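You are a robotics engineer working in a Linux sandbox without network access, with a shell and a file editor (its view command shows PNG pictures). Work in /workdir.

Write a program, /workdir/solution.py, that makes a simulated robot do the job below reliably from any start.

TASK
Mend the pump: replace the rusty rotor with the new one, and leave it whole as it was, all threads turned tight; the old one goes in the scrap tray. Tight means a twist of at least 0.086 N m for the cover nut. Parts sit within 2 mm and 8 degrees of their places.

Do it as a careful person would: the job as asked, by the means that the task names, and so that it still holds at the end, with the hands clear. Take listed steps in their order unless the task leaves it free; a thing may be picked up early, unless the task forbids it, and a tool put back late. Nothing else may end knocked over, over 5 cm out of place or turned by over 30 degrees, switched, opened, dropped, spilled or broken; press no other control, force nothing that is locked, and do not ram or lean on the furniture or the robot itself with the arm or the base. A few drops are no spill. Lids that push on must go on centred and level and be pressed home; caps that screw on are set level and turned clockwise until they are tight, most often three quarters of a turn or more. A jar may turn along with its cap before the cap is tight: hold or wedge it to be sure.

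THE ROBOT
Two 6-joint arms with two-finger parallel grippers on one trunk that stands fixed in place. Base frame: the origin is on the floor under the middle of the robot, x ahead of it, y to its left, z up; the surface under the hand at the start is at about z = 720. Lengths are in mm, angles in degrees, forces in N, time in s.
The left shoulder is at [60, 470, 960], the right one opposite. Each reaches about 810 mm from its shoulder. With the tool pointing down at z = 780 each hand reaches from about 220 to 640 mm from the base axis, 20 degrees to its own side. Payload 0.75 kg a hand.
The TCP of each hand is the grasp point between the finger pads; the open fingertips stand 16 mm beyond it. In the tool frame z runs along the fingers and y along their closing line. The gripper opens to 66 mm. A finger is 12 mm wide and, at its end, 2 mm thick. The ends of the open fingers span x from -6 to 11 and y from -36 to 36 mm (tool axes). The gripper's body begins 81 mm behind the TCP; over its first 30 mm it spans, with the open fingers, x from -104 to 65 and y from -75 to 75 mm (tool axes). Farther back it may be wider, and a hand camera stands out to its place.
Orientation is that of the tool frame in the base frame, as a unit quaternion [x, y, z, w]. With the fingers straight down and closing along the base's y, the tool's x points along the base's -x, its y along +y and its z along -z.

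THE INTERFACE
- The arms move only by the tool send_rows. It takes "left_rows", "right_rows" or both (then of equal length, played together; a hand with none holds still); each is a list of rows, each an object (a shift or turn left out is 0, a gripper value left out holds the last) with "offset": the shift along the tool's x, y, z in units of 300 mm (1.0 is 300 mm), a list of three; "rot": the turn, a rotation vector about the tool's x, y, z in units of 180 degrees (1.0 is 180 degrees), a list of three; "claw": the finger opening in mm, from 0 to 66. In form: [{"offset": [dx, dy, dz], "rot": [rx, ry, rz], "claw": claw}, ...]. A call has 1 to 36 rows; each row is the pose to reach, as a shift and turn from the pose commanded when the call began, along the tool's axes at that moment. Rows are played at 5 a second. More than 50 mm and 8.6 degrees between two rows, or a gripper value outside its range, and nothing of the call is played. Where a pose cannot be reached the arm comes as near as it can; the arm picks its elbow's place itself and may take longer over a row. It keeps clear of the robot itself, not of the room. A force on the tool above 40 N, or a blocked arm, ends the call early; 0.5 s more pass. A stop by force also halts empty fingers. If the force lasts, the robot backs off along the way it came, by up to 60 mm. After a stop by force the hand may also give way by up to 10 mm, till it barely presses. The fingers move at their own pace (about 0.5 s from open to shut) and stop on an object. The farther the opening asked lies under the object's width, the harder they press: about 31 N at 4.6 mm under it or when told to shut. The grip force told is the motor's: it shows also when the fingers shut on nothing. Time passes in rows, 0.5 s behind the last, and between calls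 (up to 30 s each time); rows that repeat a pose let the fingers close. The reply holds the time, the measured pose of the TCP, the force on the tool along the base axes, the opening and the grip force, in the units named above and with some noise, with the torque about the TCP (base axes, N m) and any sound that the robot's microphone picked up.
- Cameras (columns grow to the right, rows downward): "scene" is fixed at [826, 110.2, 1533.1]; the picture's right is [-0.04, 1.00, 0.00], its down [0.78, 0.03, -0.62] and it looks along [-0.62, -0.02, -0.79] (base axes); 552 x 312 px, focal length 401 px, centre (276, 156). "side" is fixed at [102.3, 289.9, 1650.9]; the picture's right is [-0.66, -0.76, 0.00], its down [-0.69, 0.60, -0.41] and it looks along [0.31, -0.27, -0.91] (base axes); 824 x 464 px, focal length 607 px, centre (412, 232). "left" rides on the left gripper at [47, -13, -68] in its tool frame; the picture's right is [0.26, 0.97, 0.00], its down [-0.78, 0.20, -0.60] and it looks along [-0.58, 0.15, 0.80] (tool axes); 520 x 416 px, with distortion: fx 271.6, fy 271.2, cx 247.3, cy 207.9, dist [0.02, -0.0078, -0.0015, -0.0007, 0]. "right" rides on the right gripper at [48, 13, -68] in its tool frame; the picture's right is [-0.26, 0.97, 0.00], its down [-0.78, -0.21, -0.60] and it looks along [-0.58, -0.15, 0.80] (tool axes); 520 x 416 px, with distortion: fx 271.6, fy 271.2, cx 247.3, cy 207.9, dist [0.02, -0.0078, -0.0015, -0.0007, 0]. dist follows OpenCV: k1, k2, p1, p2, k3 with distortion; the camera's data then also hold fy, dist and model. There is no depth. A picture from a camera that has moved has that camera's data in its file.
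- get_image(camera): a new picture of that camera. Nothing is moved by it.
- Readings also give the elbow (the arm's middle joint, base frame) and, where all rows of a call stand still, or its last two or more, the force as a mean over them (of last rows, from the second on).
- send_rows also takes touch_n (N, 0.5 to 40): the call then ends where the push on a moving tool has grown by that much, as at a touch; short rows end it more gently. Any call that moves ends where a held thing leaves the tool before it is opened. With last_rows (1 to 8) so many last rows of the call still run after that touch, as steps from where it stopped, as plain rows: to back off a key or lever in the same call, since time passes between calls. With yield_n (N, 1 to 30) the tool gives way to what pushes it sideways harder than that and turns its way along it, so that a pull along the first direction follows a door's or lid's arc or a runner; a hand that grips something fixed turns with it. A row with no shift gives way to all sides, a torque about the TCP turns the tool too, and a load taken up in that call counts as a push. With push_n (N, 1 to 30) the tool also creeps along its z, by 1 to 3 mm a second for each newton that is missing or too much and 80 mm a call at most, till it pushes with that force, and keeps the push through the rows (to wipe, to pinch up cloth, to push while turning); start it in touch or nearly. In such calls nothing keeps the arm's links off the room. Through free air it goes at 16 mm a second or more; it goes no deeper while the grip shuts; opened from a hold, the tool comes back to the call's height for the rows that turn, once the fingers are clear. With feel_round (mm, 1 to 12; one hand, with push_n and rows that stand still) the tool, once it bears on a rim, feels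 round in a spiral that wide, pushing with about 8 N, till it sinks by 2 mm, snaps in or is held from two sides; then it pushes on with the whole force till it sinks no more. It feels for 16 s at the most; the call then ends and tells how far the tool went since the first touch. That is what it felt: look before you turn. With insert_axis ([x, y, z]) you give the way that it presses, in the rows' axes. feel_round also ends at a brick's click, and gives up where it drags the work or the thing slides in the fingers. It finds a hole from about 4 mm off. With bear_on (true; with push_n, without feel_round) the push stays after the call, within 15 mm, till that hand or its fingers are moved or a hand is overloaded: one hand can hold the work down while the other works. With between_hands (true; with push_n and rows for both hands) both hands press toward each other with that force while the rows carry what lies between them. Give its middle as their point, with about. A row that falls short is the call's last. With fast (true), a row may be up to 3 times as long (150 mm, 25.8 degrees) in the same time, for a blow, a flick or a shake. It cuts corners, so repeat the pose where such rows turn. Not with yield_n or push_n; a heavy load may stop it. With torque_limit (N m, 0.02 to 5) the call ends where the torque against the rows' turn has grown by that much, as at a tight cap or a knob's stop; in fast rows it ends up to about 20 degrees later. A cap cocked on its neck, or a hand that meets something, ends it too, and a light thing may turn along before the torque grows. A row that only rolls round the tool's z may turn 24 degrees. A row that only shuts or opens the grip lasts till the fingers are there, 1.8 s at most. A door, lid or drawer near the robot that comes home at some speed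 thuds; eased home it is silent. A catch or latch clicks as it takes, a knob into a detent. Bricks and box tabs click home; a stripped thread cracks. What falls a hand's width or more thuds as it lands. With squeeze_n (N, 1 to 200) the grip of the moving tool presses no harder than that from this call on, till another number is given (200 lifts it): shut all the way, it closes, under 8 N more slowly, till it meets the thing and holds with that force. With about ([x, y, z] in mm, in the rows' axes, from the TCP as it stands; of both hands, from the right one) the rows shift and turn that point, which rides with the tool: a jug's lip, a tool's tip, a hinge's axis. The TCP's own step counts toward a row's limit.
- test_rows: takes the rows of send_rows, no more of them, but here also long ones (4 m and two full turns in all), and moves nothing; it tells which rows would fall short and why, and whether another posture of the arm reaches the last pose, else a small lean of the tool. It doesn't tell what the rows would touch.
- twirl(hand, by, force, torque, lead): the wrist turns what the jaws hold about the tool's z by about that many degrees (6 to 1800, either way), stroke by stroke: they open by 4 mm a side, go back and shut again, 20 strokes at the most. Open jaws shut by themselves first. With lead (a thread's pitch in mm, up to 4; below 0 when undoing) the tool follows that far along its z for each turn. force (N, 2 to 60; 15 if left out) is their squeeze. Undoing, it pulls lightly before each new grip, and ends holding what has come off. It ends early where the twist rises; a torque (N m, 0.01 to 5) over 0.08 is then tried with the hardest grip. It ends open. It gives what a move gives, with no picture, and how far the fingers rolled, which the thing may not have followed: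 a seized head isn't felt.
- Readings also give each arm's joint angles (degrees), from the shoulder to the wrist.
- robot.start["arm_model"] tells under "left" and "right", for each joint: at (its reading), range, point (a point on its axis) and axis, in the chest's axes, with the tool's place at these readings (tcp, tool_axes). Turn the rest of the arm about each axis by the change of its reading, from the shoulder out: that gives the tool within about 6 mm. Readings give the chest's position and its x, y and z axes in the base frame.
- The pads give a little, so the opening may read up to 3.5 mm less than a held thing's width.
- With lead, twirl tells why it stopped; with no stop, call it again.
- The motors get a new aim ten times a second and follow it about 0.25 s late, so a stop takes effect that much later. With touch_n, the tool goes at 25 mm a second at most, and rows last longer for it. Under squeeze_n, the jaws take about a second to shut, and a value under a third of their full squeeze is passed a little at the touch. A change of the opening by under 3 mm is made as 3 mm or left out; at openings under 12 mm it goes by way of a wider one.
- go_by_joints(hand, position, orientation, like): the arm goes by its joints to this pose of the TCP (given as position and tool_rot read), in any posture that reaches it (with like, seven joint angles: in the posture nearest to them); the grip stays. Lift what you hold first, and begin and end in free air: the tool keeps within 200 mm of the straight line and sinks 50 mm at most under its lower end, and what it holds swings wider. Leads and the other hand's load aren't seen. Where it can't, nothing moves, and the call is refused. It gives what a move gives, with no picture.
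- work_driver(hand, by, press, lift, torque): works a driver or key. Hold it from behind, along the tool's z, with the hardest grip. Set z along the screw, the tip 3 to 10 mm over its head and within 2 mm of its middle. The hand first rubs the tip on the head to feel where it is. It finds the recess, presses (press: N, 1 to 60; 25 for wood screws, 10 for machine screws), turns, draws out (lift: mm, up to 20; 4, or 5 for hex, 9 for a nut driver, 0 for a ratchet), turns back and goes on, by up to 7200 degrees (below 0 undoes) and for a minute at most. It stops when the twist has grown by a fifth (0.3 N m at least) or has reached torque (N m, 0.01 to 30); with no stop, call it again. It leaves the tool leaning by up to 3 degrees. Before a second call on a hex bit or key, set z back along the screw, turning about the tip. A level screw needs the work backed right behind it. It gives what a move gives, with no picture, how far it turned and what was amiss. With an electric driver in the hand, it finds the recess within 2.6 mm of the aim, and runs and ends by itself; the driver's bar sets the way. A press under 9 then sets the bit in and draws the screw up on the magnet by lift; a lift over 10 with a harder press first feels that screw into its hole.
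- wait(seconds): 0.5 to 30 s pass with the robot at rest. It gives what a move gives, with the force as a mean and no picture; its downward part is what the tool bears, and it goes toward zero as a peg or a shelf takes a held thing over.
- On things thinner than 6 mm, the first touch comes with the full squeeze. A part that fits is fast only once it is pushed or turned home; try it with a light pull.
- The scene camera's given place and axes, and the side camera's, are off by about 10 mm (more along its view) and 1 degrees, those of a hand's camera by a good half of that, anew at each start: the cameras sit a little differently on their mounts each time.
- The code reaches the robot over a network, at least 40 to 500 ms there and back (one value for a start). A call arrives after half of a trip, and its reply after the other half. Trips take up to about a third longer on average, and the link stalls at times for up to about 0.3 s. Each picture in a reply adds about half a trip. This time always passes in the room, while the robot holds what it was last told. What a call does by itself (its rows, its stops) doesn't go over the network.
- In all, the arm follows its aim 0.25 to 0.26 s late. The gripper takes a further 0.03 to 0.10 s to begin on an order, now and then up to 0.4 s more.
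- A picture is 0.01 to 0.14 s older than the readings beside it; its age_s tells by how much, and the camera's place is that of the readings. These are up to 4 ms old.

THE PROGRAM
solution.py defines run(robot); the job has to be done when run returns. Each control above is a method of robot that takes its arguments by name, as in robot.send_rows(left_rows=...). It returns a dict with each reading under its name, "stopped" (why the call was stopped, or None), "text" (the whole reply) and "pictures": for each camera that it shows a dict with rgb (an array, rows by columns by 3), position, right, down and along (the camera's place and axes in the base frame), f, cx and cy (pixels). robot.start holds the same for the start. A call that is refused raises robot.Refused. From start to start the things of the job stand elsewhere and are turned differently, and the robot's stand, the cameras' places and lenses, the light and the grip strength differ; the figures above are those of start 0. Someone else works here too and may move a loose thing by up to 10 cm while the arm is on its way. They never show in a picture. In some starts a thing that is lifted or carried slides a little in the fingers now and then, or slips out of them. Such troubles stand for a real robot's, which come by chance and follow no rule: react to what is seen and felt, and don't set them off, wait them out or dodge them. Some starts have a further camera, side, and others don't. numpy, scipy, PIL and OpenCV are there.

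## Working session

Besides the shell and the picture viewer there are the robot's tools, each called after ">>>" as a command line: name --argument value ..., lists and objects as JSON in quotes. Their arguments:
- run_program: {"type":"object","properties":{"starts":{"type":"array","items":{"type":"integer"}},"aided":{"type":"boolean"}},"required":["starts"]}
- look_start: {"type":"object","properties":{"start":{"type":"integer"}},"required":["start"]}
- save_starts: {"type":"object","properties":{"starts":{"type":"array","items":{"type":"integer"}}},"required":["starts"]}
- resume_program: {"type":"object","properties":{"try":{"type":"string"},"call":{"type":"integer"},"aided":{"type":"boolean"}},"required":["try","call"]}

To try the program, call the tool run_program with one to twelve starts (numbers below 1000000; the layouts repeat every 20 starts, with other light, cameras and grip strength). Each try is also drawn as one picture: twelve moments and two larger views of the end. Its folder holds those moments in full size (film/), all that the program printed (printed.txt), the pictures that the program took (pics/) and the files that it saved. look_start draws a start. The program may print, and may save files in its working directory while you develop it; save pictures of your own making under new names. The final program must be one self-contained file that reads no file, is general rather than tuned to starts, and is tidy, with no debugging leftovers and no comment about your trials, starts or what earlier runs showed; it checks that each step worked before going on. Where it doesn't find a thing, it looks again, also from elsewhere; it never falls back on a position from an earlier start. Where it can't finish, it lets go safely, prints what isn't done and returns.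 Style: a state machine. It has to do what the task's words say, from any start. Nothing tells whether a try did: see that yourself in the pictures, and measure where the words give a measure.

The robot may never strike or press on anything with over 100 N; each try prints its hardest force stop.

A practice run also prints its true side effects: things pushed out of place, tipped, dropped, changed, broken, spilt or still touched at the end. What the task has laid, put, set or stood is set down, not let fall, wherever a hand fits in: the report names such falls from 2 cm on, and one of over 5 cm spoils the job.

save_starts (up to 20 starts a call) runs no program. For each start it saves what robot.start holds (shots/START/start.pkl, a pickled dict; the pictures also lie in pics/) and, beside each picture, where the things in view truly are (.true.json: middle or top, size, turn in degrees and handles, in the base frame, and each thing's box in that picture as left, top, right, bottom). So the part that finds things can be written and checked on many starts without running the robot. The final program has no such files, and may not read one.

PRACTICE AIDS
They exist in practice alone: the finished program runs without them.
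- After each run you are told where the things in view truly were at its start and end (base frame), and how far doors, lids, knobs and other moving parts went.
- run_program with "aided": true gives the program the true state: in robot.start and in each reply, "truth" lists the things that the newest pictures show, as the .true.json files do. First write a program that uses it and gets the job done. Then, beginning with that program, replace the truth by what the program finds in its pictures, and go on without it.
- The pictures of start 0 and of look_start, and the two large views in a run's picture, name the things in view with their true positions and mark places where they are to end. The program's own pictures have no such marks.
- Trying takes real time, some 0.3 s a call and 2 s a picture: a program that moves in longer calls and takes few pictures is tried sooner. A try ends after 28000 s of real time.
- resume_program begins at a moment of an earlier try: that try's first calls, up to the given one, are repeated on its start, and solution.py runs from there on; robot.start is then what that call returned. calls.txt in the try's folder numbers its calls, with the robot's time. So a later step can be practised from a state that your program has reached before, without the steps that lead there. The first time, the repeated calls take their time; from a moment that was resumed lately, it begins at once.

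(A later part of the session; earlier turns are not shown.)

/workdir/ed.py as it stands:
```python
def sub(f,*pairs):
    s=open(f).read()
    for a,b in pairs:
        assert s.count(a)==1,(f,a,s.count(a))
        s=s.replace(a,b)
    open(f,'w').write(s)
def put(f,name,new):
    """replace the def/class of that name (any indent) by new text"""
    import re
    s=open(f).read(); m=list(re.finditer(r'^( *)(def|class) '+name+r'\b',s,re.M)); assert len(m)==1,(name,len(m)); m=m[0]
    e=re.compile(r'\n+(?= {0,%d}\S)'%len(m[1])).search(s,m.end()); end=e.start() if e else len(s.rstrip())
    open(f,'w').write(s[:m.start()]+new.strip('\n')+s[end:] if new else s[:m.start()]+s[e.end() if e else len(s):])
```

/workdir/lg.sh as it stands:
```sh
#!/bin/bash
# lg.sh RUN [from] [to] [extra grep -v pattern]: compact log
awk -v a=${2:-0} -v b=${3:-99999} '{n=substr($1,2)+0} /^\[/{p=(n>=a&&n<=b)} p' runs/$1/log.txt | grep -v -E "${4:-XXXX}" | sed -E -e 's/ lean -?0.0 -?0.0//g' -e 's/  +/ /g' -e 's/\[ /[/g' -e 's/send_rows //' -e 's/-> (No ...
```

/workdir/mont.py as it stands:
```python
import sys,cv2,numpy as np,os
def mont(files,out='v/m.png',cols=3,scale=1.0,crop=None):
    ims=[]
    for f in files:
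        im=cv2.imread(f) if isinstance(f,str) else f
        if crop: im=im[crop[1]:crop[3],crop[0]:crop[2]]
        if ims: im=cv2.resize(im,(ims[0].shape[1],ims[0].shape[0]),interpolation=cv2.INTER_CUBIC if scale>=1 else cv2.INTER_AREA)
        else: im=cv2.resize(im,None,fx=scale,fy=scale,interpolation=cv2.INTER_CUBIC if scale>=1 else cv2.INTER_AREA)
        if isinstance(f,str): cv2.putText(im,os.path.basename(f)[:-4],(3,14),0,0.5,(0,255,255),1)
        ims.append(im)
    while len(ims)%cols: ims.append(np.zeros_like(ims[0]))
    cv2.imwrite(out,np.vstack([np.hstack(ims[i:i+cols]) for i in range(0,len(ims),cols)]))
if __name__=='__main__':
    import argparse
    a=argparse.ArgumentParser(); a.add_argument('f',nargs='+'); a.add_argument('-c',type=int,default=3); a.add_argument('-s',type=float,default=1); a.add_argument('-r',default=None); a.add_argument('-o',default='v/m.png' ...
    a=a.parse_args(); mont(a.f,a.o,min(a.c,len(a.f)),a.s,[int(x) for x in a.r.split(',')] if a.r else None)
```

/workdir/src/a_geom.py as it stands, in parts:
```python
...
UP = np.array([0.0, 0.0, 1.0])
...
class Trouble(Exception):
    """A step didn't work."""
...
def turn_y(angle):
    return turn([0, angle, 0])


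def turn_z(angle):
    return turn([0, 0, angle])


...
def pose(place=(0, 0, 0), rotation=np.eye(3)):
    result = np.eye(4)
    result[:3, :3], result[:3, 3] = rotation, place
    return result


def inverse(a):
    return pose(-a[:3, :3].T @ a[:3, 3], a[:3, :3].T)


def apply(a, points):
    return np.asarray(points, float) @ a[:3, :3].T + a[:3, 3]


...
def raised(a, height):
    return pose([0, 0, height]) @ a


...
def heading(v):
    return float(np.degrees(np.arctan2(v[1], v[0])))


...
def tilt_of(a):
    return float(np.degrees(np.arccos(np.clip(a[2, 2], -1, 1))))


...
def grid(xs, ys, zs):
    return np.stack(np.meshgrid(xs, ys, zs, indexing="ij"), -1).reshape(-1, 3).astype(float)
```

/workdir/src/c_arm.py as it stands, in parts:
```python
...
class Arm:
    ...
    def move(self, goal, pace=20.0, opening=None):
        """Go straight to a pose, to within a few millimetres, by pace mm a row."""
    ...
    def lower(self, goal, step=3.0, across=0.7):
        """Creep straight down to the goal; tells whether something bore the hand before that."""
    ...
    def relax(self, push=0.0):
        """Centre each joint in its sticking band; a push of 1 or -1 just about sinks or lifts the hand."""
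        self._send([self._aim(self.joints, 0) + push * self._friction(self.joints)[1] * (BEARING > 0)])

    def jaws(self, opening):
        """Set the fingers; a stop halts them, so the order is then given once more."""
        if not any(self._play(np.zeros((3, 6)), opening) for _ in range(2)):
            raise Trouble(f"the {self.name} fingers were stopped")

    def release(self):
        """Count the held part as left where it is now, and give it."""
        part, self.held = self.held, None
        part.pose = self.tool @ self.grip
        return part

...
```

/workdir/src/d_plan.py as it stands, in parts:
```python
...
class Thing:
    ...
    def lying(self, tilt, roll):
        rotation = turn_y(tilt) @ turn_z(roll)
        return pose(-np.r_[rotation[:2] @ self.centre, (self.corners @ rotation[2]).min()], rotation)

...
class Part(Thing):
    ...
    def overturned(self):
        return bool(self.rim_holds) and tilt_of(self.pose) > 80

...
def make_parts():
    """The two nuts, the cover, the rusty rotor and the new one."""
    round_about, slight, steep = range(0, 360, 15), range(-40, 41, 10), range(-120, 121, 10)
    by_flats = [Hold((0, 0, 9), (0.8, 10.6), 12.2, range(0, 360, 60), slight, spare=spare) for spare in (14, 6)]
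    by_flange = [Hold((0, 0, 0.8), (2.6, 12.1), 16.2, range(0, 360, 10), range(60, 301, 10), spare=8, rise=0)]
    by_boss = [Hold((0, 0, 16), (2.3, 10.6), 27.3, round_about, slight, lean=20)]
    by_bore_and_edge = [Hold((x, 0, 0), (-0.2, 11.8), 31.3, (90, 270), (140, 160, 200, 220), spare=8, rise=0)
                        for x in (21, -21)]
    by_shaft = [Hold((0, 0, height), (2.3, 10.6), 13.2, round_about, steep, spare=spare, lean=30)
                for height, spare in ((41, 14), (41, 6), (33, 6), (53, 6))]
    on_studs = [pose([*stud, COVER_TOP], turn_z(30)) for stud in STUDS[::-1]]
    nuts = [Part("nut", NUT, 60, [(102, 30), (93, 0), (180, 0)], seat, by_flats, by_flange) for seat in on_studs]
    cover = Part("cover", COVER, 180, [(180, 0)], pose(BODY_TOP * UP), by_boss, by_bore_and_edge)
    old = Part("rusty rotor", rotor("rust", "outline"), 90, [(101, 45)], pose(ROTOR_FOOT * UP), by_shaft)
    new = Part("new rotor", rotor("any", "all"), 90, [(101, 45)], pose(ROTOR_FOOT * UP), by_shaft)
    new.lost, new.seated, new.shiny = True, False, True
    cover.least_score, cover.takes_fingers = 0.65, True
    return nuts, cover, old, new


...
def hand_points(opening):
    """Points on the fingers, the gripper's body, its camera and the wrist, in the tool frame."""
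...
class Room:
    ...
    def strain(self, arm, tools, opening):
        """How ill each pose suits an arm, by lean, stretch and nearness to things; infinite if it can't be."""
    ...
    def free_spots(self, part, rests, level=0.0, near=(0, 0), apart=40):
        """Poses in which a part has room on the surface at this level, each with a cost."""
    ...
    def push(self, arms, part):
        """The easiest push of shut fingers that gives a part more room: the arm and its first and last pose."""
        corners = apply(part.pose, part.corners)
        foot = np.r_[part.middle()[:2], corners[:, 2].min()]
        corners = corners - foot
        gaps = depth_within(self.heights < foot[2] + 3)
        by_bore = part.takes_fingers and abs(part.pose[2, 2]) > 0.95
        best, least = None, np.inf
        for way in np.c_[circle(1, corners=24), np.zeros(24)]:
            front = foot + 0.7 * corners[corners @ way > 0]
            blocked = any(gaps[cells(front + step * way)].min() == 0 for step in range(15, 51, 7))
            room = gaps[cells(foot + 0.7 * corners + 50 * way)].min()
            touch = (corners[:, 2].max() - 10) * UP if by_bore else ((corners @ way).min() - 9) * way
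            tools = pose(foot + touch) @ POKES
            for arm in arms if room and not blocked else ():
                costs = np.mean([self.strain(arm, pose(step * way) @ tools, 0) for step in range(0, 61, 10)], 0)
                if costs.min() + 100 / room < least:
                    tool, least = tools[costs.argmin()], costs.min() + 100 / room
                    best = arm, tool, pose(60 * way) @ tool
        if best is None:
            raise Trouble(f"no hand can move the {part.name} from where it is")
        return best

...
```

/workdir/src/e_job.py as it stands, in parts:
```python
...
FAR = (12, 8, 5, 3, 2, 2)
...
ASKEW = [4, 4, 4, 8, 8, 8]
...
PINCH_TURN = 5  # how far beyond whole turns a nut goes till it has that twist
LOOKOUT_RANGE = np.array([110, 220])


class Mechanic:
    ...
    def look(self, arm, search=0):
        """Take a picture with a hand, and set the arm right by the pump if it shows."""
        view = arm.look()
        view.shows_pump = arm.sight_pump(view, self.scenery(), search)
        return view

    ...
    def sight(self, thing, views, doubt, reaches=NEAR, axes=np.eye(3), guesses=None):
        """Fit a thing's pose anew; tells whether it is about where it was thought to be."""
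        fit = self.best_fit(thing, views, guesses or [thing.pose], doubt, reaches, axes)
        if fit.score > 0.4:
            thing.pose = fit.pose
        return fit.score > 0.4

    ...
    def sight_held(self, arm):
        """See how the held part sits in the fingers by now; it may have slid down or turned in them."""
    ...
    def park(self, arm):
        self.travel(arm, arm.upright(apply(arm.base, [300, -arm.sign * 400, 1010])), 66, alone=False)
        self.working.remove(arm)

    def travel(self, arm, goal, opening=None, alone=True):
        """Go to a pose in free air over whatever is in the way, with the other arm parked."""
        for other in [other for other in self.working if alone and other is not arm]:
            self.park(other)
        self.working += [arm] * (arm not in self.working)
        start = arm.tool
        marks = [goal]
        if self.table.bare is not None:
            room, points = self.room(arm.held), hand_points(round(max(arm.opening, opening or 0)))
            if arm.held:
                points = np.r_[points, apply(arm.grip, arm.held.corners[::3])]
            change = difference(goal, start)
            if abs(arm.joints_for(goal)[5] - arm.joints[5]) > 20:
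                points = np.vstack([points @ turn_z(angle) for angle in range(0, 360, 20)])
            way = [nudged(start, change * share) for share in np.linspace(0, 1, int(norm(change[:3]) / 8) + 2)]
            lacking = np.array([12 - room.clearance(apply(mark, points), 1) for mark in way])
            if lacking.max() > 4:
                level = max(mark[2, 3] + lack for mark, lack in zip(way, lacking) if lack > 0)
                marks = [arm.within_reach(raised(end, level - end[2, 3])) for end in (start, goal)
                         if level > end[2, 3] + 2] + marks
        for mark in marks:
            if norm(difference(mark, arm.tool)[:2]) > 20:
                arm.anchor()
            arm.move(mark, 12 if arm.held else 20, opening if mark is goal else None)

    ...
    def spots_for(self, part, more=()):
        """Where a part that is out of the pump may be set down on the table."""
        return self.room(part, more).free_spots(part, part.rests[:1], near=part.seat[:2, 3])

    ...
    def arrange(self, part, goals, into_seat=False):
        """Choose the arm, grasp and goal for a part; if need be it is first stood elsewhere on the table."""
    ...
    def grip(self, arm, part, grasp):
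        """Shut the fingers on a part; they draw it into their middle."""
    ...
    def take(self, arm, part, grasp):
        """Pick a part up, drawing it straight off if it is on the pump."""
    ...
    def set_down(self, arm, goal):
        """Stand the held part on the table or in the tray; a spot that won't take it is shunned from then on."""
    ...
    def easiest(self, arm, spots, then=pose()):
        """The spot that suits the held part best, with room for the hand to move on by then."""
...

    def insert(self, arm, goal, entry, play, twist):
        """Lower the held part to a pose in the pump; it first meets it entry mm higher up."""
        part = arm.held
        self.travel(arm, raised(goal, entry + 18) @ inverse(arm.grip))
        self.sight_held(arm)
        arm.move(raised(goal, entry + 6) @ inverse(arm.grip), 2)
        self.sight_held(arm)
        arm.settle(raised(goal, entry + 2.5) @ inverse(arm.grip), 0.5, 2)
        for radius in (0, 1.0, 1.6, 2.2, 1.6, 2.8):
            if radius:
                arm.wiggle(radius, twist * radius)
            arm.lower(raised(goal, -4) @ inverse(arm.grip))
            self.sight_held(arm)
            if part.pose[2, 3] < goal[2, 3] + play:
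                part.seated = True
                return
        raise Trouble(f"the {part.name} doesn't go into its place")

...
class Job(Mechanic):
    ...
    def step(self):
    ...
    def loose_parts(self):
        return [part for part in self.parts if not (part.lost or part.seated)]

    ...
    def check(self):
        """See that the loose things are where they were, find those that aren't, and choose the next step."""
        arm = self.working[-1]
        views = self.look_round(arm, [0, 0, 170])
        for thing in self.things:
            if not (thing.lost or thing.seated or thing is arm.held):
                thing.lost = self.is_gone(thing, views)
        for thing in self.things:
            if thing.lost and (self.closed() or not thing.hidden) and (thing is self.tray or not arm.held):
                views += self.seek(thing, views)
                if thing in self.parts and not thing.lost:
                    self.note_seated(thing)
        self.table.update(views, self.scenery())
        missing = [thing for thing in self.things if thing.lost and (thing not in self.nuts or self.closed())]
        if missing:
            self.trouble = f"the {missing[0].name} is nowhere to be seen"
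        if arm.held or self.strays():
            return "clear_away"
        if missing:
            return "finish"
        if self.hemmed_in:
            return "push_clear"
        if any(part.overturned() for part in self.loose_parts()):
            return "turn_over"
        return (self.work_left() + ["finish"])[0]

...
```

```bash
cd /workdir && W=200 ./lg.sh 044_start164 560 568 "posefit|  fit|merit"; python show.py 044_start164 568 570 572 574 579 581 -n -s 0.8
```

```text
[560 1170s] look_round left [0 0 170] -> [view554 view556 view558 view560]
[560 1170s] is_gone scrap tray [view554 view556 view558 view560] -> False
[560 1170s] is_gone cover [view554 view556 view558 view560] -> False
[560 1170s] is_gone new rotor [view554 view556 view558 view560] -> False
[560 1170s] is_gone nut [view554 view556 view558 view560] -> False
[560 1170s] is_gone nut [view554 view556 view558 view560] -> False
[560 1170s] check -> push_clear
[560 1170s] === STATE push_clear
[560 1170s] push Room [right left] cover -> [left <-97.9 51.4 33.1 yaw -180 lean 15.0 -0.0 v> <-97.9 111.4 33.1 yaw -180 lean 15.0 -0.0 v>]
[561 1174s] . left [224.1, 75.4, 814.5] F [3.3, -6.4, -1.6] T [0.18, 0.05, -0.05] w 0.00 24.80
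[561 1174s] move left <-97.9 51.4 98.1 yaw -180 lean 15.0 -0.0 v> 20 0 at <-97.3 53.6 96.8 yaw -180 lean 15.2 0.0 v> press -2.03
[561 1174s] travel left <-97.9 51.4 98.1 yaw -180 lean 15.0 -0.0 v> 0 -> None
[563 1179s] . left [222.4, 75.6, 747.3] F [-2.1, 4.7, 2.0] T [0.18, 0.08, -0.01] w 0.00 25.00
[563 1179s] move left <-97.9 51.4 33.1 yaw -180 lean 15.0 -0.0 v> 3 at <-98.2 54.2 29.8 yaw -179 lean 15.1 -0.1 v> press -0.14
[564 1181s] . left [223.7, 71.9, 749.2] F [-0.5, -0.2, -3.7] T [-0.04, -0.03, 0.03] w 0.00 25.60
[564 1181s] correct left <-97.9 51.4 33.1 yaw -180 lean 15.0 -0.0 v> at <-96.9 50.5 31.7 yaw 180 lean 14.9 0.4 v> press -2.33
[564 1181s] settle left <-97.9 51.4 33.1 yaw -180 lean 15.0 -0.0 v> 1.50 at <-96.9 50.5 31.7 yaw 180 lean 14.9 0.4 v> press -2.33
[565 1188s] . left [221.4, 134.1, 747.9] F [2.1, -4.0, -2.8] T [0.14, 0.1, 0.0] w 0.00 24.90
[565 1188s] move left <-97.9 111.4 33.1 yaw -180 lean 15.0 -0.0 v> 2 at <-99.2 113.0 30.2 yaw -180 lean 15.0 -0.1 v> press -2.14
[566 1192s] . left [222.5, 134.5, 812.0] F [-1.4, 0.7, -3.2] T [-0.19, -0.11, 0.03] w 0.00 25.30
[566 1192s] move left <-97.9 111.4 98.1 yaw -180 lean 15.0 -0.0 v> 5 at <-98.9 112.9 94.1 yaw -180 lean 15.2 0.3 v> press -2.08
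[566 1192s] push_clear -> check
[566 1192s] === STATE check
[567 1194s] . left [321.7, 25.1, 885.1] F [-3.4, 7.2, -0.9] T [-0.18, -0.05, 0.04] w 65.70 0.00
[567 1194s] move left <0.0 0.0 170.0 yaw 166 v> 20 66 at <-0.2 3.9 166.4 yaw 167 lean 0.3 0.3 v> press 0.62
[567 1194s] travel left <0.0 0.0 170.0 yaw 166 v> 66 -> None
[568 1194s] TRUTH pump cover [-158. 100. 12.] y88.0 t180
```

View /workdir/v/m.png

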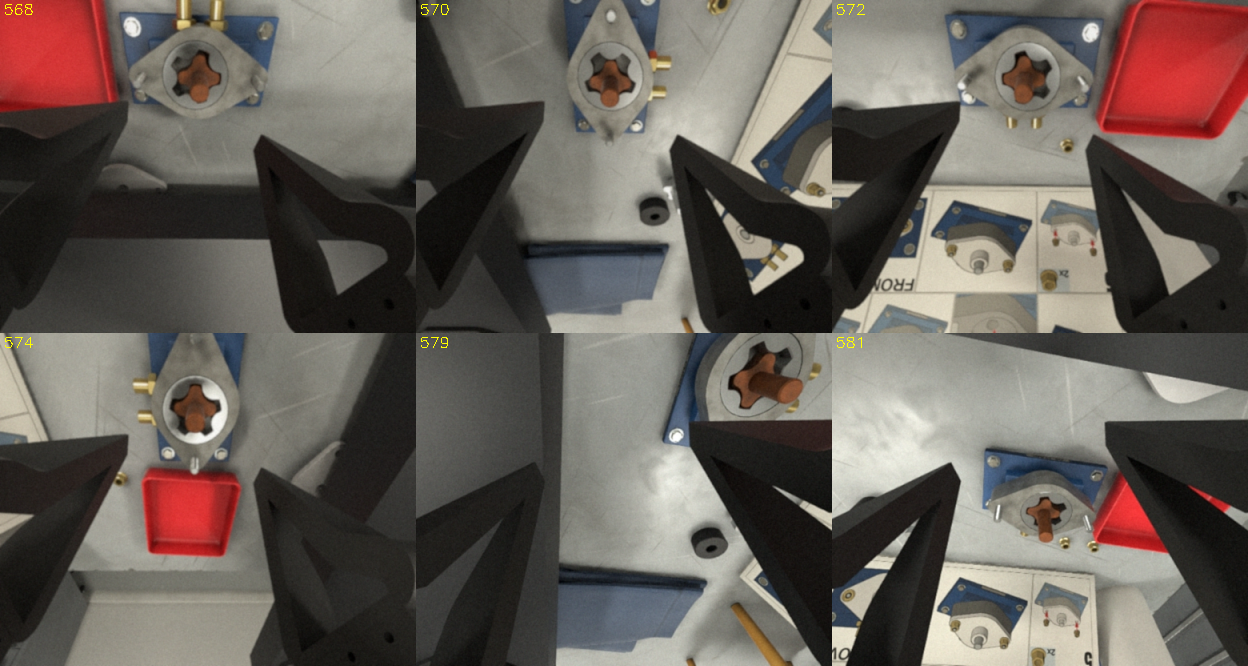

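```bash
cd /workdir && cat ed.py && python - <<'E'
from ed import sub, put
sub('src/d_plan.py',
 ('(90, 270), (140, 160, 200, 220), spare=8, rise=0)','(90, 270), range(160, 221, 20), spare=8, rise=0)'),
 ('(corners[:, 2].max() - 10) * UP if by_bore','(corners[:, 2].max() - 7.5) * UP if by_bore'))
sub('src/e_job.py',
 ('''            room, points = self.room(arm.held), hand_points(round(max(arm.opening, opening or 0)))
''','''            room = self.room(self.arms[0].held or self.arms[1].held)
            points = hand_points(round(max(arm.opening, opening or 0)))
'''),
 ('''LOOKOUT_RANGE = np.array([110, 220])
''','''LOOKOUT_RANGE = np.array([110, 220])
BETWEEN_THE_ARMS = (340, 0, 910)  # in the robot's base frame
'''),
 ('''    def insert(self, arm, goal, entry, play, twist):
''','''    def hand_over(self, giver, taker, grasp):
        """Let the other hand take the held cover by its boss; whichever hand is left empty withdraws."""
        cover, rim_hold = self.cover, self.cover.hold
        cover.hold = cover.holds[0]
        try:
            self.travel(taker, cover.pose @ raised(grasp, 80), cover.hold.opening, alone=False)
            for gap in (40, 15, 0):
                if not self.sight(cover, [self.look(taker)], ASKEW, FAR):
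                    raise Trouble(f"the {taker.name} camera doesn't show the cover")
                giver.grip = inverse(giver.tool) @ cover.pose
                taker.move(cover.pose @ raised(grasp, gap), 4)
            self.grip(taker, cover, grasp)
        finally:
            if taker.held:
                giver.release()
                idle, opening, way = giver, rim_hold.opening, -1
            else:
                idle, opening, way = taker, cover.hold.opening, 1
                cover.hold = rim_hold
            idle.jaws(opening)
            idle.move(pose(60 * way * cover.pose[:3, 2]) @ idle.tool, 4)
            self.park(idle)

    def insert(self, arm, goal, entry, play, twist):
'''),
 ('''        if any(part.overturned() for part in self.loose_parts()):
            return "turn_over"
''','''        if any(part.overturned() for part in self.loose_parts()):
            return "turn_cover_over" if self.cover.overturned() else "turn_nut_over"
'''))
put('src/e_job.py','turn_over','''    def turn_cover_over(self):
        """Bring the overturned cover upright by passing it from hand to hand."""
        cover, by_boss = self.cover, self.cover.holds[0]
        meetings = [pose(apply(self.arms[0].base, BETWEEN_THE_ARMS), turn_z(yaw) @ turn_y(tilt) @ turn_z(roll))
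                    for yaw, tilt, roll in grid(range(0, 360, 15), (70, 90, 110), (90, 270))]
        giver, grasp, _ = self.arrange(cover, [(meeting, 0) for meeting in meetings])
        taker = next(arm for arm in self.arms if arm is not giver)
        self.take(giver, cover, grasp)
        room = self.room(cover)
        costs = [room.strain(taker, meeting @ by_boss.grasps, by_boss.opening).min() for meeting in meetings]
        self.travel(giver, self.easiest(giver, list(zip(meetings, costs))) @ inverse(giver.grip))
        self.sight_held(giver)
        costs = room.strain(taker, cover.pose @ by_boss.grasps, by_boss.opening)
        self.hand_over(giver, taker, by_boss.grasps[costs.argmin()])
        self.sight_held(taker)
        self.set_down(taker, self.easiest(taker, self.spots_for(cover)))
        return "check"

    def turn_nut_over(self):
        """Tip an overturned nut past its balance, low over the table, and draw the hand away."""
        nut = next(part for part in self.loose_parts() if part.overturned())
        rolls = round(heading(nut.pose[2, :2] * [-1, 1]), -1) + np.array([0, 60, 120])
        rests = [raised(nut.lying(tilt, roll), 6) for tilt in (20, 35, 50, 100) for roll in rolls]
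        spots = [(spot, cost + tilt_of(spot) / 6) for spot, cost in self.room(nut).free_spots(nut, rests)]
        arm, grasp, _ = self.arrange(nut, spots)
        self.take(arm, nut, grasp)
        back = pose([0, 0, -20])
        tool = self.easiest(arm, spots, back) @ inverse(arm.grip)
        self.travel(arm, raised(tool, 25))
        arm.lower(raised(tool, -3), across=3)
        arm.relax()
        arm.release().lost = True
        arm.jaws(nut.hold.opening)
        arm.move(raised(arm.tool @ back, 8), 3)
        arm.move(raised(arm.tool, 40), 5)
        return "check"
''')
E
python - <<'E'
exec(open('/workdir/bak/v10/a_geom.py').read()+open('/workdir/bak/v10/b_vision.py').read()+open('/workdir/bak/v10/c_arm.py').read()+open('/workdir/bak/v10/d_plan.py').read())
print(make_parts()[0][0].radius)
E
cat > exp13.py <<'E'

def experiment(job, robot):
    if job.state == "turn_over": job.state = "turn_cover_over"
    while job.state and job.state not in ("scrap_old_rotor", "put_cover_on"): job.step()
E
sed -i 's/back = pose(\[0, 0, -20\])/back = pose([0, 0, -15])/' src/e_job.py
python build.py --resume 044_start164 322 --exp exp13.py && python lint.py
```

```text
def sub(f,*pairs):
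    s=open(f).read()
    for a,b in pairs:
        assert s.count(a)==1,(f,a,s.count(a))
        s=s.replace(a,b)
    open(f,'w').write(s)
def put(f,name,new):
    """replace the def/class of that name (any indent) by new text"""
    import re
    s=open(f).read(); m=list(re.finditer(r'^( *)(def|class) '+name+r'\b',s,re.M)); assert len(m)==1,(name,len(m)); m=m[0]
    e=re.compile(r'\n+(?= {0,%d}\S)'%len(m[1])).search(s,m.end()); end=e.start() if e else len(s.rstrip())
    open(f,'w').write(s[:m.start()]+new.strip('\n')+s[end:] if new else s[:m.start()]+s[e.end() if e else len(s):])
10.13783137559508
unknown attrs ['start', 'send_rows', 'Refused', 'go_by_joints', 'get_image']
unused defs []
unused attrs []
long []
```

>>> resume_program --try "044_start164" --call 322 --aided true

```text
start 164: the program ran to its end; ended at 673 s after 37 calls; force stops 0; side effects: none; picture: runs/048_start164/film.png
truly, at the start (base frame, mm): rotor middle [414.0, -134.0, 751.0], turned 167.0 degrees; pump cover middle [320.0, 20.0, 786.0], turned -90.0 degrees; cover nut middle [320.0, 68.0, 788.0], turned -90.0 degrees; cover nut middle [320.0, -28.0, 788.0], turned -90.0 degrees; rusty rotor middle [320.0, 20.0, 781.0], turned -90.0 degrees; scrap top [320.0, 168.0, 724.0], turned 177.0 degrees; kitchen roll middle [570.0, 220.0, 835.0], turned 90.0 degrees; rotor rest middle [393.0, -193.0, 731.0], turned -74.0 degrees; scrap tray middle [320.0, 168.0, 735.0], turned 177.0 degrees; leaflet middle [584.0, -62.0, 853.0], turned -90.0 degrees; folded blue shorts middle [279.0, -462.0, 744.0], turned -89.0 degrees; folded blue shorts middle [283.0, -458.0, 728.0], turned -91.0 degrees; oil can middle [770.0, 220.0, 813.0], turned 160.0 degrees
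truly, at the end (base frame, mm): outer rotor ring middle [320.0, 23.0, 767.0], turned -90.0 degrees; rotor middle [414.0, -134.0, 751.0], turned 167.0 degrees; pump cover middle [224.0, 86.0, 732.0], turned -97.0 degrees; cover nut middle [416.0, 76.0, 725.0], turned 14.0 degrees; cover nut middle [416.0, 123.0, 725.0], turned -31.0 degrees; rusty rotor middle [320.0, 20.0, 781.0], turned -90.0 degrees; scrap top [323.0, 182.0, 724.0], turned 174.0 degrees; scrap tray middle [323.0, 182.0, 735.0], turned 174.0 degrees; folded blue shorts middle [279.0, -462.0, 744.0], turned -89.0 degrees; folded blue shorts middle [283.0, -458.0, 728.0], turned -91.0 degrees; rotor rest middle [393.0, -193.0, 731.0], turned -74.0 degrees; kitchen roll middle [570.0, 220.0, 835.0], turned 90.0 degrees; leaflet middle [584.0, -62.0, 853.0], turned -90.0 degrees; wooden stool middle [698.0, -508.0, 930.0], turned 90.0 degrees
Setback in turn_cover_over: the cover slipped out of the fingers
```

```bash
cd /workdir && W=200 ./lg.sh 048_start164 322 345 "posefit|  fit|merit|sight_loose|correct"
```

```text
[322 0s] === STATE turn_cover_over
[322 0s] route Room [right left] cover [[<54.8 -9.1 190.0 yaw 90 lean 70.0 0.0> 0] [<54.8 -9.1 190.0 yaw -90 lean 70.0 0.0> 0] [<54.8 -9.1 190.0 yaw 90 lean 90.0 0.0> 0] [<54.8 -9.1 190.0 yaw -90 lean
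[322 0s] arrange cover [[<54.8 -9.1 190.0 yaw 90 lean 70.0 0.0> 0] [<54.8 -9.1 190.0 yaw -90 lean 70.0 0.0> 0] [<54.8 -9.1 190.0 yaw 90 lean 90.0 0.0> 0] [<54.8 -9.1 190.0 yaw -90 lean 90.0 0.0> 0] [<
[323 589s] . right [252.7, -59.2, 887.5] F [2.2, 5.5, 0.2] T [-0.17, 0.05, 0.03] w 66.00 0.10
[323 589s] roll right -102.55 at <-68.9 -74.8 166.7 yaw 96 lean -0.1 -0.1 v> press -1.91
[324 592s] . right [269.9, -68.4, 813.5] F [-3.9, -7.5, 1.5] T [0.11, -0.14, 0.02] w 66.00 0.00
[324 592s] move right <-49.9 -86.1 92.3 yaw 50 lean 12.6 15.2 v> 20 None at <-51.6 -85.3 90.9 yaw 50 lean 12.4 15.6 v> press -0.22
[325 594s] . right [270.9, -67.5, 789.9] F [0.8, 1.5, 1.9] T [-0.13, 0.02, 0.04] w 39.10 0.00
[325 594s] move right <-49.9 -86.1 67.4 yaw 50 lean 12.6 15.2 v> 20 39.30 at <-50.7 -84.6 67.4 yaw 50 lean 12.6 15.3 v> press -0.18
[325 594s] travel right <-49.9 -86.1 67.4 yaw 50 lean 12.6 15.2 v> 39.30 -> None
[326 594s] TRUTH outer rotor ring [0. 3. 47.] y-90.0 t0; rotor [94. -154. 31.] y167.0 t0; pump cover [-69. -75. 12.] y-130.0 t180; cover nut [96. 56. 5.] y14.0 t0; cover nut [96. 103. 5.] y-31.0 t0; r
[326 594s] sight cover [view326] [4 4 0.10 0.10 0.10 8] [12 8 5 3 2 2] guesses=[<-68.5 -75.6 24.0 yaw 140 v> <-68.5 -75.6 24.0 yaw 155 v> <-68.5 -75.6 24.0 yaw 125 v> <-68.5 -75.6 24.0 yaw 110 v>] -> 
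[327 597s] . right [271.0, -68.8, 769.2] F [0.5, 0.2, 1.9] T [-0.16, 0.07, 0.03] w 39.10 0.00
[327 597s] move right <-50.0 -86.1 47.4 yaw 50 lean 12.7 15.2 v> 3 at <-50.8 -85.8 46.7 yaw 50 lean 12.7 15.4 v> press -0.18
[328 597s] sight cover [view328] [4 4 0.10 0.10 0.10 8] [6 4 2 2] guesses=[<-68.6 -75.6 24.0 yaw 140 v> <-68.6 -75.6 24.0 yaw 155 v> <-68.6 -75.6 24.0 yaw 125 v> <-68.6 -75.6 24.0 yaw 110 v>] -> True
[329 599s] . right [271.0, -69.5, 759.5] F [-0.5, -1.4, 6.2] T [-0.09, 0.2, 0.03] w 39.10 0.00
[329 599s] move right <-50.5 -86.3 35.2 yaw 50 lean 12.7 15.2 v> 3 at <-51.1 -86.6 37.1 yaw 50 lean 12.7 15.5 v> press 0.08
[330 599s] sight cover [view330] [4 4 0.10 0.10 0.10 8] -> True
[330 599s] reach_for right cover <21.0 -3.8 -11.2 yaw 90 lean 0.0 20.0> -> None
[331 601s] . right [271.1, -69.4, 759.4] F [-3.1, -3.9, 8.5] T [-0.07, 0.18, 0.04] w 39.10 0.10
[332 602s] . right [271.4, -68.9, 758.9] F [-3.4, -4.7, 10.9] T [-0.13, 0.26, 0.03] w 38.80 0.00
[332 602s] settle right <-50.4 -86.4 35.3 yaw 50 lean 12.7 15.2 v> 0.80 1.40 at <-50.6 -86.1 36.5 yaw 50 lean 12.9 15.3 v> press 0.33
[333 604s] . right [272.3, -67.9, 759.4] F [-2.7, -3.3, 14.2] T [-0.08, 0.15, 0.06] w 29.80 33.00
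[333 604s] grip right cover <21.0 -3.8 -11.2 yaw 90 lean 0.0 20.0> -> None
[334 606s] . right [271.3, -70.0, 773.9] F [0.7, 0.5, -3.7] T [0.1, -0.11, 0.0] w 29.40 33.20
[334 606s] move right <-49.8 -85.1 57.0 yaw 50 lean 13.0 14.9 v> 3 at <-50.6 -87.1 51.5 yaw 50 lean 13.2 15.5 v> press -2.82
[335 606s] TRUTH pump cover [-70. -77. 26.] y-127.0 t177
[335 606s] sight cover [view335] [0.70 0.30 2.50 0.50 4 1.50] [12 8 5 3 2 2] array(3, 3) [<-70.2 -77.7 38.5 yaw 140 lean 0.2 0.6 v> <-70.2 -77.7 38.5 yaw 148 lean 0.2 0.6 v> <-70.2 -77.7 38.5 yaw 132 
[335 606s] sight_held right -> view335
[335 606s] take right cover <21.0 -3.8 -11.2 yaw 90 lean 0.0 20.0> -> None
[335 606s] easiest right [[<54.8 -9.1 190.0 yaw 90 lean 70.0 0.0> 7.61] [<54.8 -9.1 190.0 yaw -90 lean 70.0 0.0> 7.61] [<54.8 -9.1 190.0 yaw 90 lean 90.0 0.0> inf] [<54.8 -9.1 190.0 yaw -90 lean 90.0 
[336 610s] . right [271.6, -71.2, 864.0] F [-1.5, -0.7, -5.1] T [0.12, -0.12, 0.01] w 29.40 33.10
[336 610s] move right <-50.6 -87.1 145.9 yaw 50 lean 13.2 15.5 v> 12 None at <-49.9 -87.6 141.4 yaw 50 lean 13.2 16.0 v> press -2.84
[337 612s] . right [361.1, -21.1, 904.3] F [-1.7, -0.7, 1.5] T [-0.12, 0.09, 0.05] w 18.90 0.10
[337 612s] SAYS stopped in row 11 (right hand): the held thing left the tool; the commanded pose is now the measured one
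[337 612s] move right <78.4 -14.5 199.0 yaw 102 lean 11.5 -45.8 v> 12 None TROUBLE the cover slipped out of the fingers
[337 612s] travel right <78.4 -14.5 199.0 yaw 102 lean 11.5 -45.8 v> TROUBLE the cover slipped out of the fingers
[337 612s] turn_cover_over TROUBLE the cover slipped out of the fingers
[337 612s] === STATE recover
[338 614s] . right [361.2, -21.1, 904.4] F [-0.9, -1.5, -0.4] T [0.09, -0.07, -0.07] w 26.00 0.00
[339 615s] . right [360.3, -22.0, 911.1] F [0.2, 0.5, -3.5] T [0.09, -0.18, -0.05] w 26.00 0.10
[339 615s] move right <38.4 -38.0 186.7 yaw 83 lean 6.4 -26.6 v> 8 at <37.6 -38.8 188.4 yaw 84 lean 6.4 -26.7 v> press -1.96
[339 615s] recover -> check
[339 615s] === STATE check
[340 616s] . go_by_joints right [360.5, -21.8, 911.6] F [3.4, 4.6, 0.8] T [-0.12, 0.1, 0.08] w 26.00 0.00
[341 621s] . right [322.7, 14.6, 891.5] F [-4.7, -8.8, -1.6] T [0.12, -0.01, -0.05] w 66.00 0.10
[341 621s] move right <0.0 0.0 170.0 yaw -165 v> 20 66 at <0.6 -0.3 170.1 yaw -165 lean 0.0 0.1 v> press -0.08
[341 621s] travel right <0.0 0.0 170.0 yaw -165 v> 66 -> None
[342 621s] TRUTH pump cover [-96. 66. 12.] y-97.0 t0
[343 623s] . right [322.9, 15.8, 890.4] F [-0.6, -2.3, 1.1] T [-0.03, 0.01, 0.01] w 66.00 0.10
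[343 623s] roll right -90 at <0.9 0.9 169.2 yaw 106 lean -0.3 -0.1 v> press -0.24
[345 626s] . right [323.1, 16.0, 890.2] F [-5.6, -8.3, -0.6] T [0.14, -0.11, -0.01] w 66.00 0.00
[345 626s] roll right -90 at <1.3 1.3 169.2 yaw 16 lean -0.3 -0.1 v> press -0.36
```

```bash
cd /workdir && python show.py 048_start164 328 330 335 -n -s 2 -r 130,60,390,300; grep -h "slipped" runs/0[2-4]*/log.txt | grep -E "^\[[0-9]+ [0-9]+s\] [a-z_]+ Job" | sed -E 's/^\[[^]]*\] //' | sort | uniq -c | sort -rn | head -20
```

```text
     33 take_nut_off Job TROUBLE the nut slipped out of the fingers
     26 take_cover_off Job TROUBLE the cover slipped out of the fingers
     19 scrap_old_rotor Job TROUBLE the rusty rotor slipped out of the fingers
     11 fit_new_rotor Job TROUBLE the new rotor slipped out of the fingers
      4 turn_over Job TROUBLE the cover slipped out of the fingers
      3 put_cover_on Job TROUBLE the cover slipped out of the fingers
      1 turn_cover_over Job TROUBLE the cover slipped out of the fingers
      1 put_nut_on Job TROUBLE the nut slipped out of the fingers
      1 clear_away Job TROUBLE the cover slipped out of the fingers
      1 check Job TROUBLE the cover slipped out of the fingers
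```

View /workdir/v/m.png

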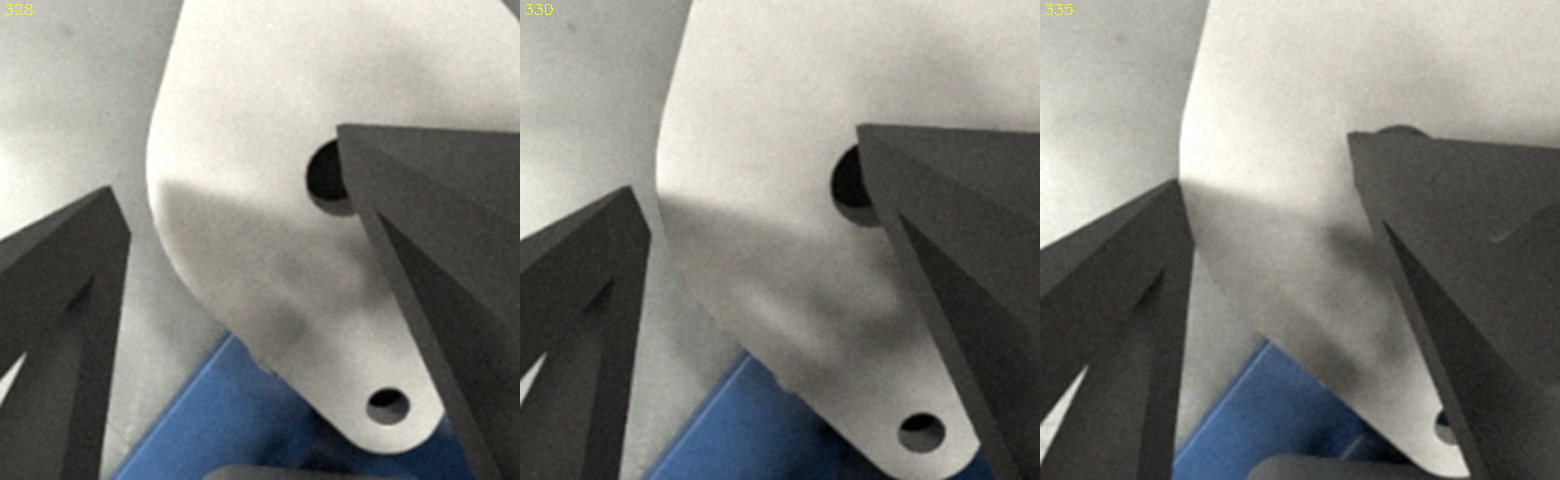

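```bash
cd /workdir && for f in $(grep -l "STATE turn_over" runs/*/log.txt); do echo == $f; awk '/STATE turn_over/{p=1} /STATE (check|recover)/{p=0} p' $f | grep -E " grip Job|settle|INJECT|TROUBLE.*$|SAYS|turn_over Job" | grep -v -E "route|arrange|travel|set_down|take Job" | sed -E 's/  +/ /g' | cut -c1-170 | grep -v " nut " | head -24; done 2>&1 | head -120
```

```text
== runs/025_start81/log.txt
[207 469s] settle left <100.6 68.8 17.8 yaw 118 lean -17.4 34.7 v> 0.80 1.40 -> True at <100.9 68.8 17.6 yaw 117 lean -17.5 34.7 v> press -0.07
[233 512s] turn_over Job -> check
== runs/025_start87/log.txt
[314 556s] turn_over Job TROUBLE no hand can move the cover from where it is
[358 670s] settle right <-86.3 -143.8 33.4 yaw -10 lean 39.3 -6.5 v> 0.80 1.40 -> True at <-85.6 -143.5 34.3 yaw -10 lean 39.1 -6.6 v> press 0.13
[359 671s] grip Job right cover <21.0 7.4 -9.2 yaw -90 lean -0.0 -40.0> -> None
[381 710s] turn_over Job -> check
== runs/026_start81/log.txt
[268 613s] settle right <88.0 -71.7 16.1 yaw -86 lean -14.2 -23.4 v> 0.80 1.40 -> True at <88.5 -70.7 18.6 yaw -86 lean -14.2 -24.8 v> press 1.67
[291 653s] turn_over Job -> check
== runs/027_start89/log.txt
[313 543s] turn_over Job TROUBLE no hand can move the cover from where it is
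[333 576s] turn_over Job TROUBLE no hand can move the cover from where it is
[353 599s] turn_over Job TROUBLE no hand can move the cover from where it is
[373 623s] turn_over Job TROUBLE no hand can move the cover from where it is
[393 646s] turn_over Job TROUBLE no hand can move the cover from where it is
[413 670s] turn_over Job TROUBLE no hand can move the cover from where it is
[433 694s] turn_over Job TROUBLE no hand can move the cover from where it is
== runs/027_start95/log.txt
[316 650s] turn_over Job TROUBLE no hand can move the cover from where it is
[365 834s] turn_over Job TROUBLE no hand can move the cover from where it is
[385 874s] turn_over Job TROUBLE no hand can move the cover from where it is
[405 904s] turn_over Job TROUBLE no hand can move the cover from where it is
[425 934s] turn_over Job TROUBLE no hand can move the cover from where it is
[445 964s] turn_over Job TROUBLE no hand can move the cover from where it is
[465 994s] turn_over Job TROUBLE no hand can move the cover from where it is
== runs/027_start98/log.txt
[376 842s] settle right <-71.6 -56.2 33.5 yaw -96 lean -3.8 -39.8 v> 0.80 1.40 -> True at <-71.5 -55.6 33.9 yaw -96 lean -4.0 -39.8 v> press 0.15
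[377 844s] grip Job right cover <21.0 7.4 -9.2 yaw -90 lean -0.0 -40.0> -> None
[395 879s] turn_over Job -> check
[480 1220s] settle right <-72.9 -109.6 33.4 yaw -63 lean 16.8 -35.0 v> 0.80 1.40 -> True at <-73.1 -109.2 33.3 yaw -63 lean 16.8 -35.0 v> press 0.08
[481 1221s] grip Job right cover <21.0 -7.4 -9.2 yaw 90 lean 0.0 40.0> -> None
[502 1261s] turn_over Job -> check
== runs/029_start89/log.txt
[364 648s] settle right <-55.8 -86.9 33.0 yaw -72 lean 11.6 -37.5 v> 0.80 1.40 -> True at <-55.7 -86.6 32.6 yaw -71 lean 11.8 -37.4 v> press -0.03
[365 649s] grip Job right cover <21.0 7.4 -9.2 yaw -90 lean -0.0 -40.0> -> None
[384 685s] turn_over Job -> check
== runs/031_start120/log.txt
[753 1571s] settle left <34.9 97.0 44.3 yaw 79 lean 7.8 25.7 v> 0.80 1.40 -> False at <40.1 90.5 60.6 yaw 78 lean 6.6 27.1 v> press 1.73
[756 1575s] grip Job left cover <21.0 7.4 -9.2 yaw -90 lean -0.0 -40.0> TROUBLE the fingers missed the cover
[756 1575s] turn_over Job TROUBLE the fingers missed the cover
[768 1594s] reach_for Job left cover <21.0 7.7 -8.9 yaw 90 lean -0.0 -40.0> TROUBLE the cover is no longer where it was
[768 1594s] turn_over Job TROUBLE the cover is no longer where it was
[793 1655s] settle left <40.9 90.4 42.2 yaw 80 lean 7.0 25.7 v> 0.80 1.40 -> False at <46.1 84.4 57.4 yaw 78 lean 5.9 27.0 v> press 1.56
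[796 1659s] grip Job left cover <21.0 7.4 -9.2 yaw -90 lean -0.0 -40.0> TROUBLE the fingers missed the cover
[796 1659s] turn_over Job TROUBLE the fingers missed the cover
[821 1718s] settle left <47.8 78.4 39.7 yaw -92 lean 6.7 20.4 v> 0.80 1.40 -> False at <55.3 71.3 61.2 yaw -93 lean 5.2 22.0 v> press 2.12
[824 1721s] grip Job left cover <21.0 7.7 -8.9 yaw 90 lean -0.0 -40.0> TROUBLE the fingers missed the cover
[824 1721s] turn_over Job TROUBLE the fingers missed the cover
== runs/035_start117/log.txt
[318 549s] settle right <-140.3 -22.6 33.0 yaw -37 lean 30.7 -23.0 v> 0.80 1.40 -> True at <-140.0 -22.3 33.0 yaw -37 lean 30.9 -22.7 v> press -0.22
[319 550s] grip Job right cover <21.0 -7.4 -9.2 yaw 90 lean 0.0 40.0> -> None
[322 555s] SAYS stopped in row 5 (right hand): the held thing left the tool; the commanded pose is now the measured one
[322 555s] move right <-139.2 -21.9 195.4 yaw -37 lean 30.7 -22.9 v> 12 None TROUBLE the cover slipped out of the fingers
[322 555s] turn_over Job TROUBLE the cover slipped out of the fingers
[353 639s] settle right <-122.2 -4.6 33.1 yaw 128 lean 23.4 -30.5 v> 0.80 1.40 -> False at <-122.2 -2.2 36.4 yaw 128 lean 23.4 -31.0 v> press 1.18
[354 640s] grip Job right cover <-21.0 -7.7 -8.9 yaw -90 lean 0.0 40.0> -> None
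[355 642s] SAYS stopped in row 6 (right hand): the held thing left the tool; the commanded pose is now the measured one
[355 642s] move right <-121.7 -2.2 56.2 yaw 128 lean 23.3 -30.9 v> 3 TROUBLE the cover slipped out of the fingers
[355 642s] turn_over Job TROUBLE the cover slipped out of the fingers
[383 725s] settle right <-123.1 -4.9 33.1 yaw 143 lean 30.8 -23.0 v> 0.80 1.40 -> False at <-122.9 -2.8 37.0 yaw 143 lean 30.9 -23.5 v> press 1.04
[384 727s] grip Job right cover <-21.0 -7.7 -8.9 yaw -90 lean 0.0 40.0> -> None
[407 767s] turn_over Job -> check
[441 872s] settle right <-105.6 -96.6 32.9 yaw 102 lean 7.7 -39.0 v> 0.80 1.40 -> False at <-103.7 -94.9 35.8 yaw 101 lean 7.4 -39.5 v> press 1.01
[442 878s] grip Job right cover <21.0 7.7 -8.9 yaw 90 lean -0.0 -40.0> -> None
[459 905s] SAYS stopped in row 3 (right hand): the held thing left the tool; the commanded pose is now the measured one
[459 905s] correct right <-133.8 -111.7 55.2 yaw -49 lean 39.4 -38.5 v> 0.25 TROUBLE the cover slipped out of the fingers
[459 905s] lower right <-133.8 -111.7 50.4 yaw -49 lean 39.4 -38.5 v> TROUBLE the cover slipped out of the fingers
[459 905s] turn_over Job TROUBLE the cover slipped out of the fingers
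[488 984s] settle right <-162.8 -80.4 33.1 yaw 168 lean 39.0 -7.5 v> 0.80 1.40 -> False at <-162.0 -77.9 37.4 yaw 169 lean 39.2 -8.3 v> press 1.18
[489 986s] grip Job right cover <21.0 -7.7 -8.9 yaw -90 lean 0.0 40.0> -> None
[492 990s] SAYS stopped in row 7 (right hand): the held thing left the tool; the commanded pose is now the measured one
[492 990s] move right <-162.0 -77.7 205.2 yaw 167 lean 39.2 -8.0 v> 12 None TROUBLE the cover slipped out of the fingers
[492 990s] turn_over Job TROUBLE the cover slipped out of the fingers
== runs/035_start125/log.txt
[444 746s] settle right <-69.8 -155.5 33.0 yaw -174 lean 39.8 4.0 v> 0.80 1.40 -> False at <-67.6 -153.7 38.7 yaw -172 lean 39.6 3.5 v> press 1.26
[445 747s] grip Job right cover <21.0 -7.7 -8.9 yaw -90 lean 0.0 40.0> -> None
[467 787s] turn_over Job -> check
[493 864s] settle right <-69.3 -101.2 33.0 yaw 179 lean 40.1 -0.5 v> 0.80 1.40 -> False at <-68.8 -100.1 37.7 yaw 179 lean 40.3 -0.7 v> press 1.32
[494 866s] grip Job right cover <21.0 7.7 -8.9 yaw 90 lean -0.0 -40.0> -> None
[496 868s] easiest Job right [[<-32.3 -150.0 55.5 yaw 90 lean 70.0 0.0> 14.13] [<-77.3 -141.0 55.5 yaw 90 lean 70.0 0.0> 14.25] [<-86.3 111.0 55.5 yaw 90 lean 70.0 0.0> 1
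[496 868s] turn_over Job TROUBLE there is no room for the cover
[545 940s] settle right <-30.7 -180.5 36.0 yaw -36 lean -0.0 0.1 v> 0.80 1.40 -> False at <-29.6 -179.5 40.4 yaw -36 lean -0.2 -0.2 v> press 1.19
[548 943s] grip Job right cover <21.0 -0.2 -11.8 yaw -90 lean 0.0 0.0> TROUBLE the fingers missed the cover
[548 943s] turn_over Job TROUBLE the fingers missed the cover
[566 971s] settle right <-29.0 -175.9 36.0 yaw -33 lean -0.0 0.1 v> 0.80 1.40 -> False at <-27.3 -174.5 40.3 yaw -33 lean -0.4 -0.3 v> press 1.10
[569 975s] grip Job right cover <21.0 -0.2 -11.8 yaw -90 lean 0.0 0.0> TROUBLE the fingers missed the cover
[569 975s] turn_over Job TROUBLE the fingers missed the cover
[598 1053s] settle right <-18.2 -171.7 33.4 yaw -33 lean 32.5 -20.8 v> 0.80 1.40 -> True at <-17.5 -171.1 33.9 yaw -34 lean 32.5 -21.1 v> press 0.13
[599 1054s] grip Job right cover <21.0 7.4 -9.2 yaw -90 lean -0.0 -40.0> -> None
[621 1090s] turn_over Job -> check
== runs/040_start150/log.txt
[299 524s] turn_over Job TROUBLE no hand can move the cover from where it is
[309 554s] turn_over Job TROUBLE no hand can move the cover from where it is
[319 566s] turn_over Job TROUBLE no hand can move the cover from where it is
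[329 578s] turn_over Job TROUBLE no hand can move the cover from where it is
[339 591s] turn_over Job TROUBLE no hand can move the cover from where it is
[349 603s] turn_over Job TROUBLE no hand can move the cover from where it is
[359 616s] turn_over Job TROUBLE no hand can move the cover from where it is
[369 629s] turn_over Job TROUBLE no hand can move the cover from where it is
[379 641s] turn_over Job TROUBLE no hand can move the cover from where it is
== runs/044_start164/log.txt
[334 618s] settle right <-50.6 -86.3 35.3 yaw 50 lean 12.7 15.1 v> 0.80 1.40 -> True at <-50.6 -86.5 35.8 yaw 50 lean 12.8 15.1 v> press -0.77
[335 619s] grip Job right cover <21.0 -3.8 -11.2 yaw 90 lean 0.0 20.0> -> None
[358 653s] settle right <-57.8 -169.4 33.3 yaw -45 lean 27.0 -27.1 v> 0.80 1.40 -> True at <-58.2 -169.3 33.3 yaw -45 lean 27.3 -26.8 v> press -0.09
[359 655s] grip Job right cover <21.0 -7.4 -9.2 yaw 90 lean 0.0 40.0> -> None
[381 697s] turn_over Job -> check
[413 824s] turn_over Job TROUBLE no hand can move the cover from where it is
[463 965s] settle left <-33.2 -164.8 32.8 yaw -112 lean 13.7 36.7 v> 0.80 1.40 -> False at <-30.1 -167.7 41.2 yaw -111 lean 13.4 37.7 v> press 1.45
[468 970s] grip Job left cover <-21.0 7.7 -8.9 yaw 90 lean -0.0 -40.0> TROUBLE the fingers missed the cover
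[468 970s] turn_over Job TROUBLE the fingers missed the cover
[489 1009s] settle left <-31.9 -171.4 32.9 yaw -112 lean 13.6 36.6 v> 0.80 1.40 -> False at <-28.8 -174.2 41.3 yaw -111 lean 13.7 37.6 v> press 1.27
[498 1022s] settle left <-31.6 -175.0 32.9 yaw -111 lean 13.4 36.7 v> 0.80 1.40 -> False at <-26.8 -177.5 41.5 yaw -111 lean 13.0 37.7 v> press 1.23
[506 1034s] settle left <-31.7 -179.0 32.9 yaw -112 lean 13.6 36.6 v> 0.80 1.40 -> False at <-25.2 -180.7 41.3 yaw -112 lean 12.8 38.4 v> press 1.09
[515 1048s] settle left <-33.5 -183.6 32.8 yaw -113 lean 14.2 36.3 v> 0.80 1.40 -> False at <-32.7 -184.7 37.0 yaw -114 lean 13.5 38.2 v> press 1.33
[517 1050s] grip Job left cover <-21.0 7.7 -8.9 yaw 90 lean -0.0 -40.0> -> None
[534 1089s] turn_over Job -> check
[550 1129s] turn_over Job TROUBLE no hand can move the cover from where it is
```

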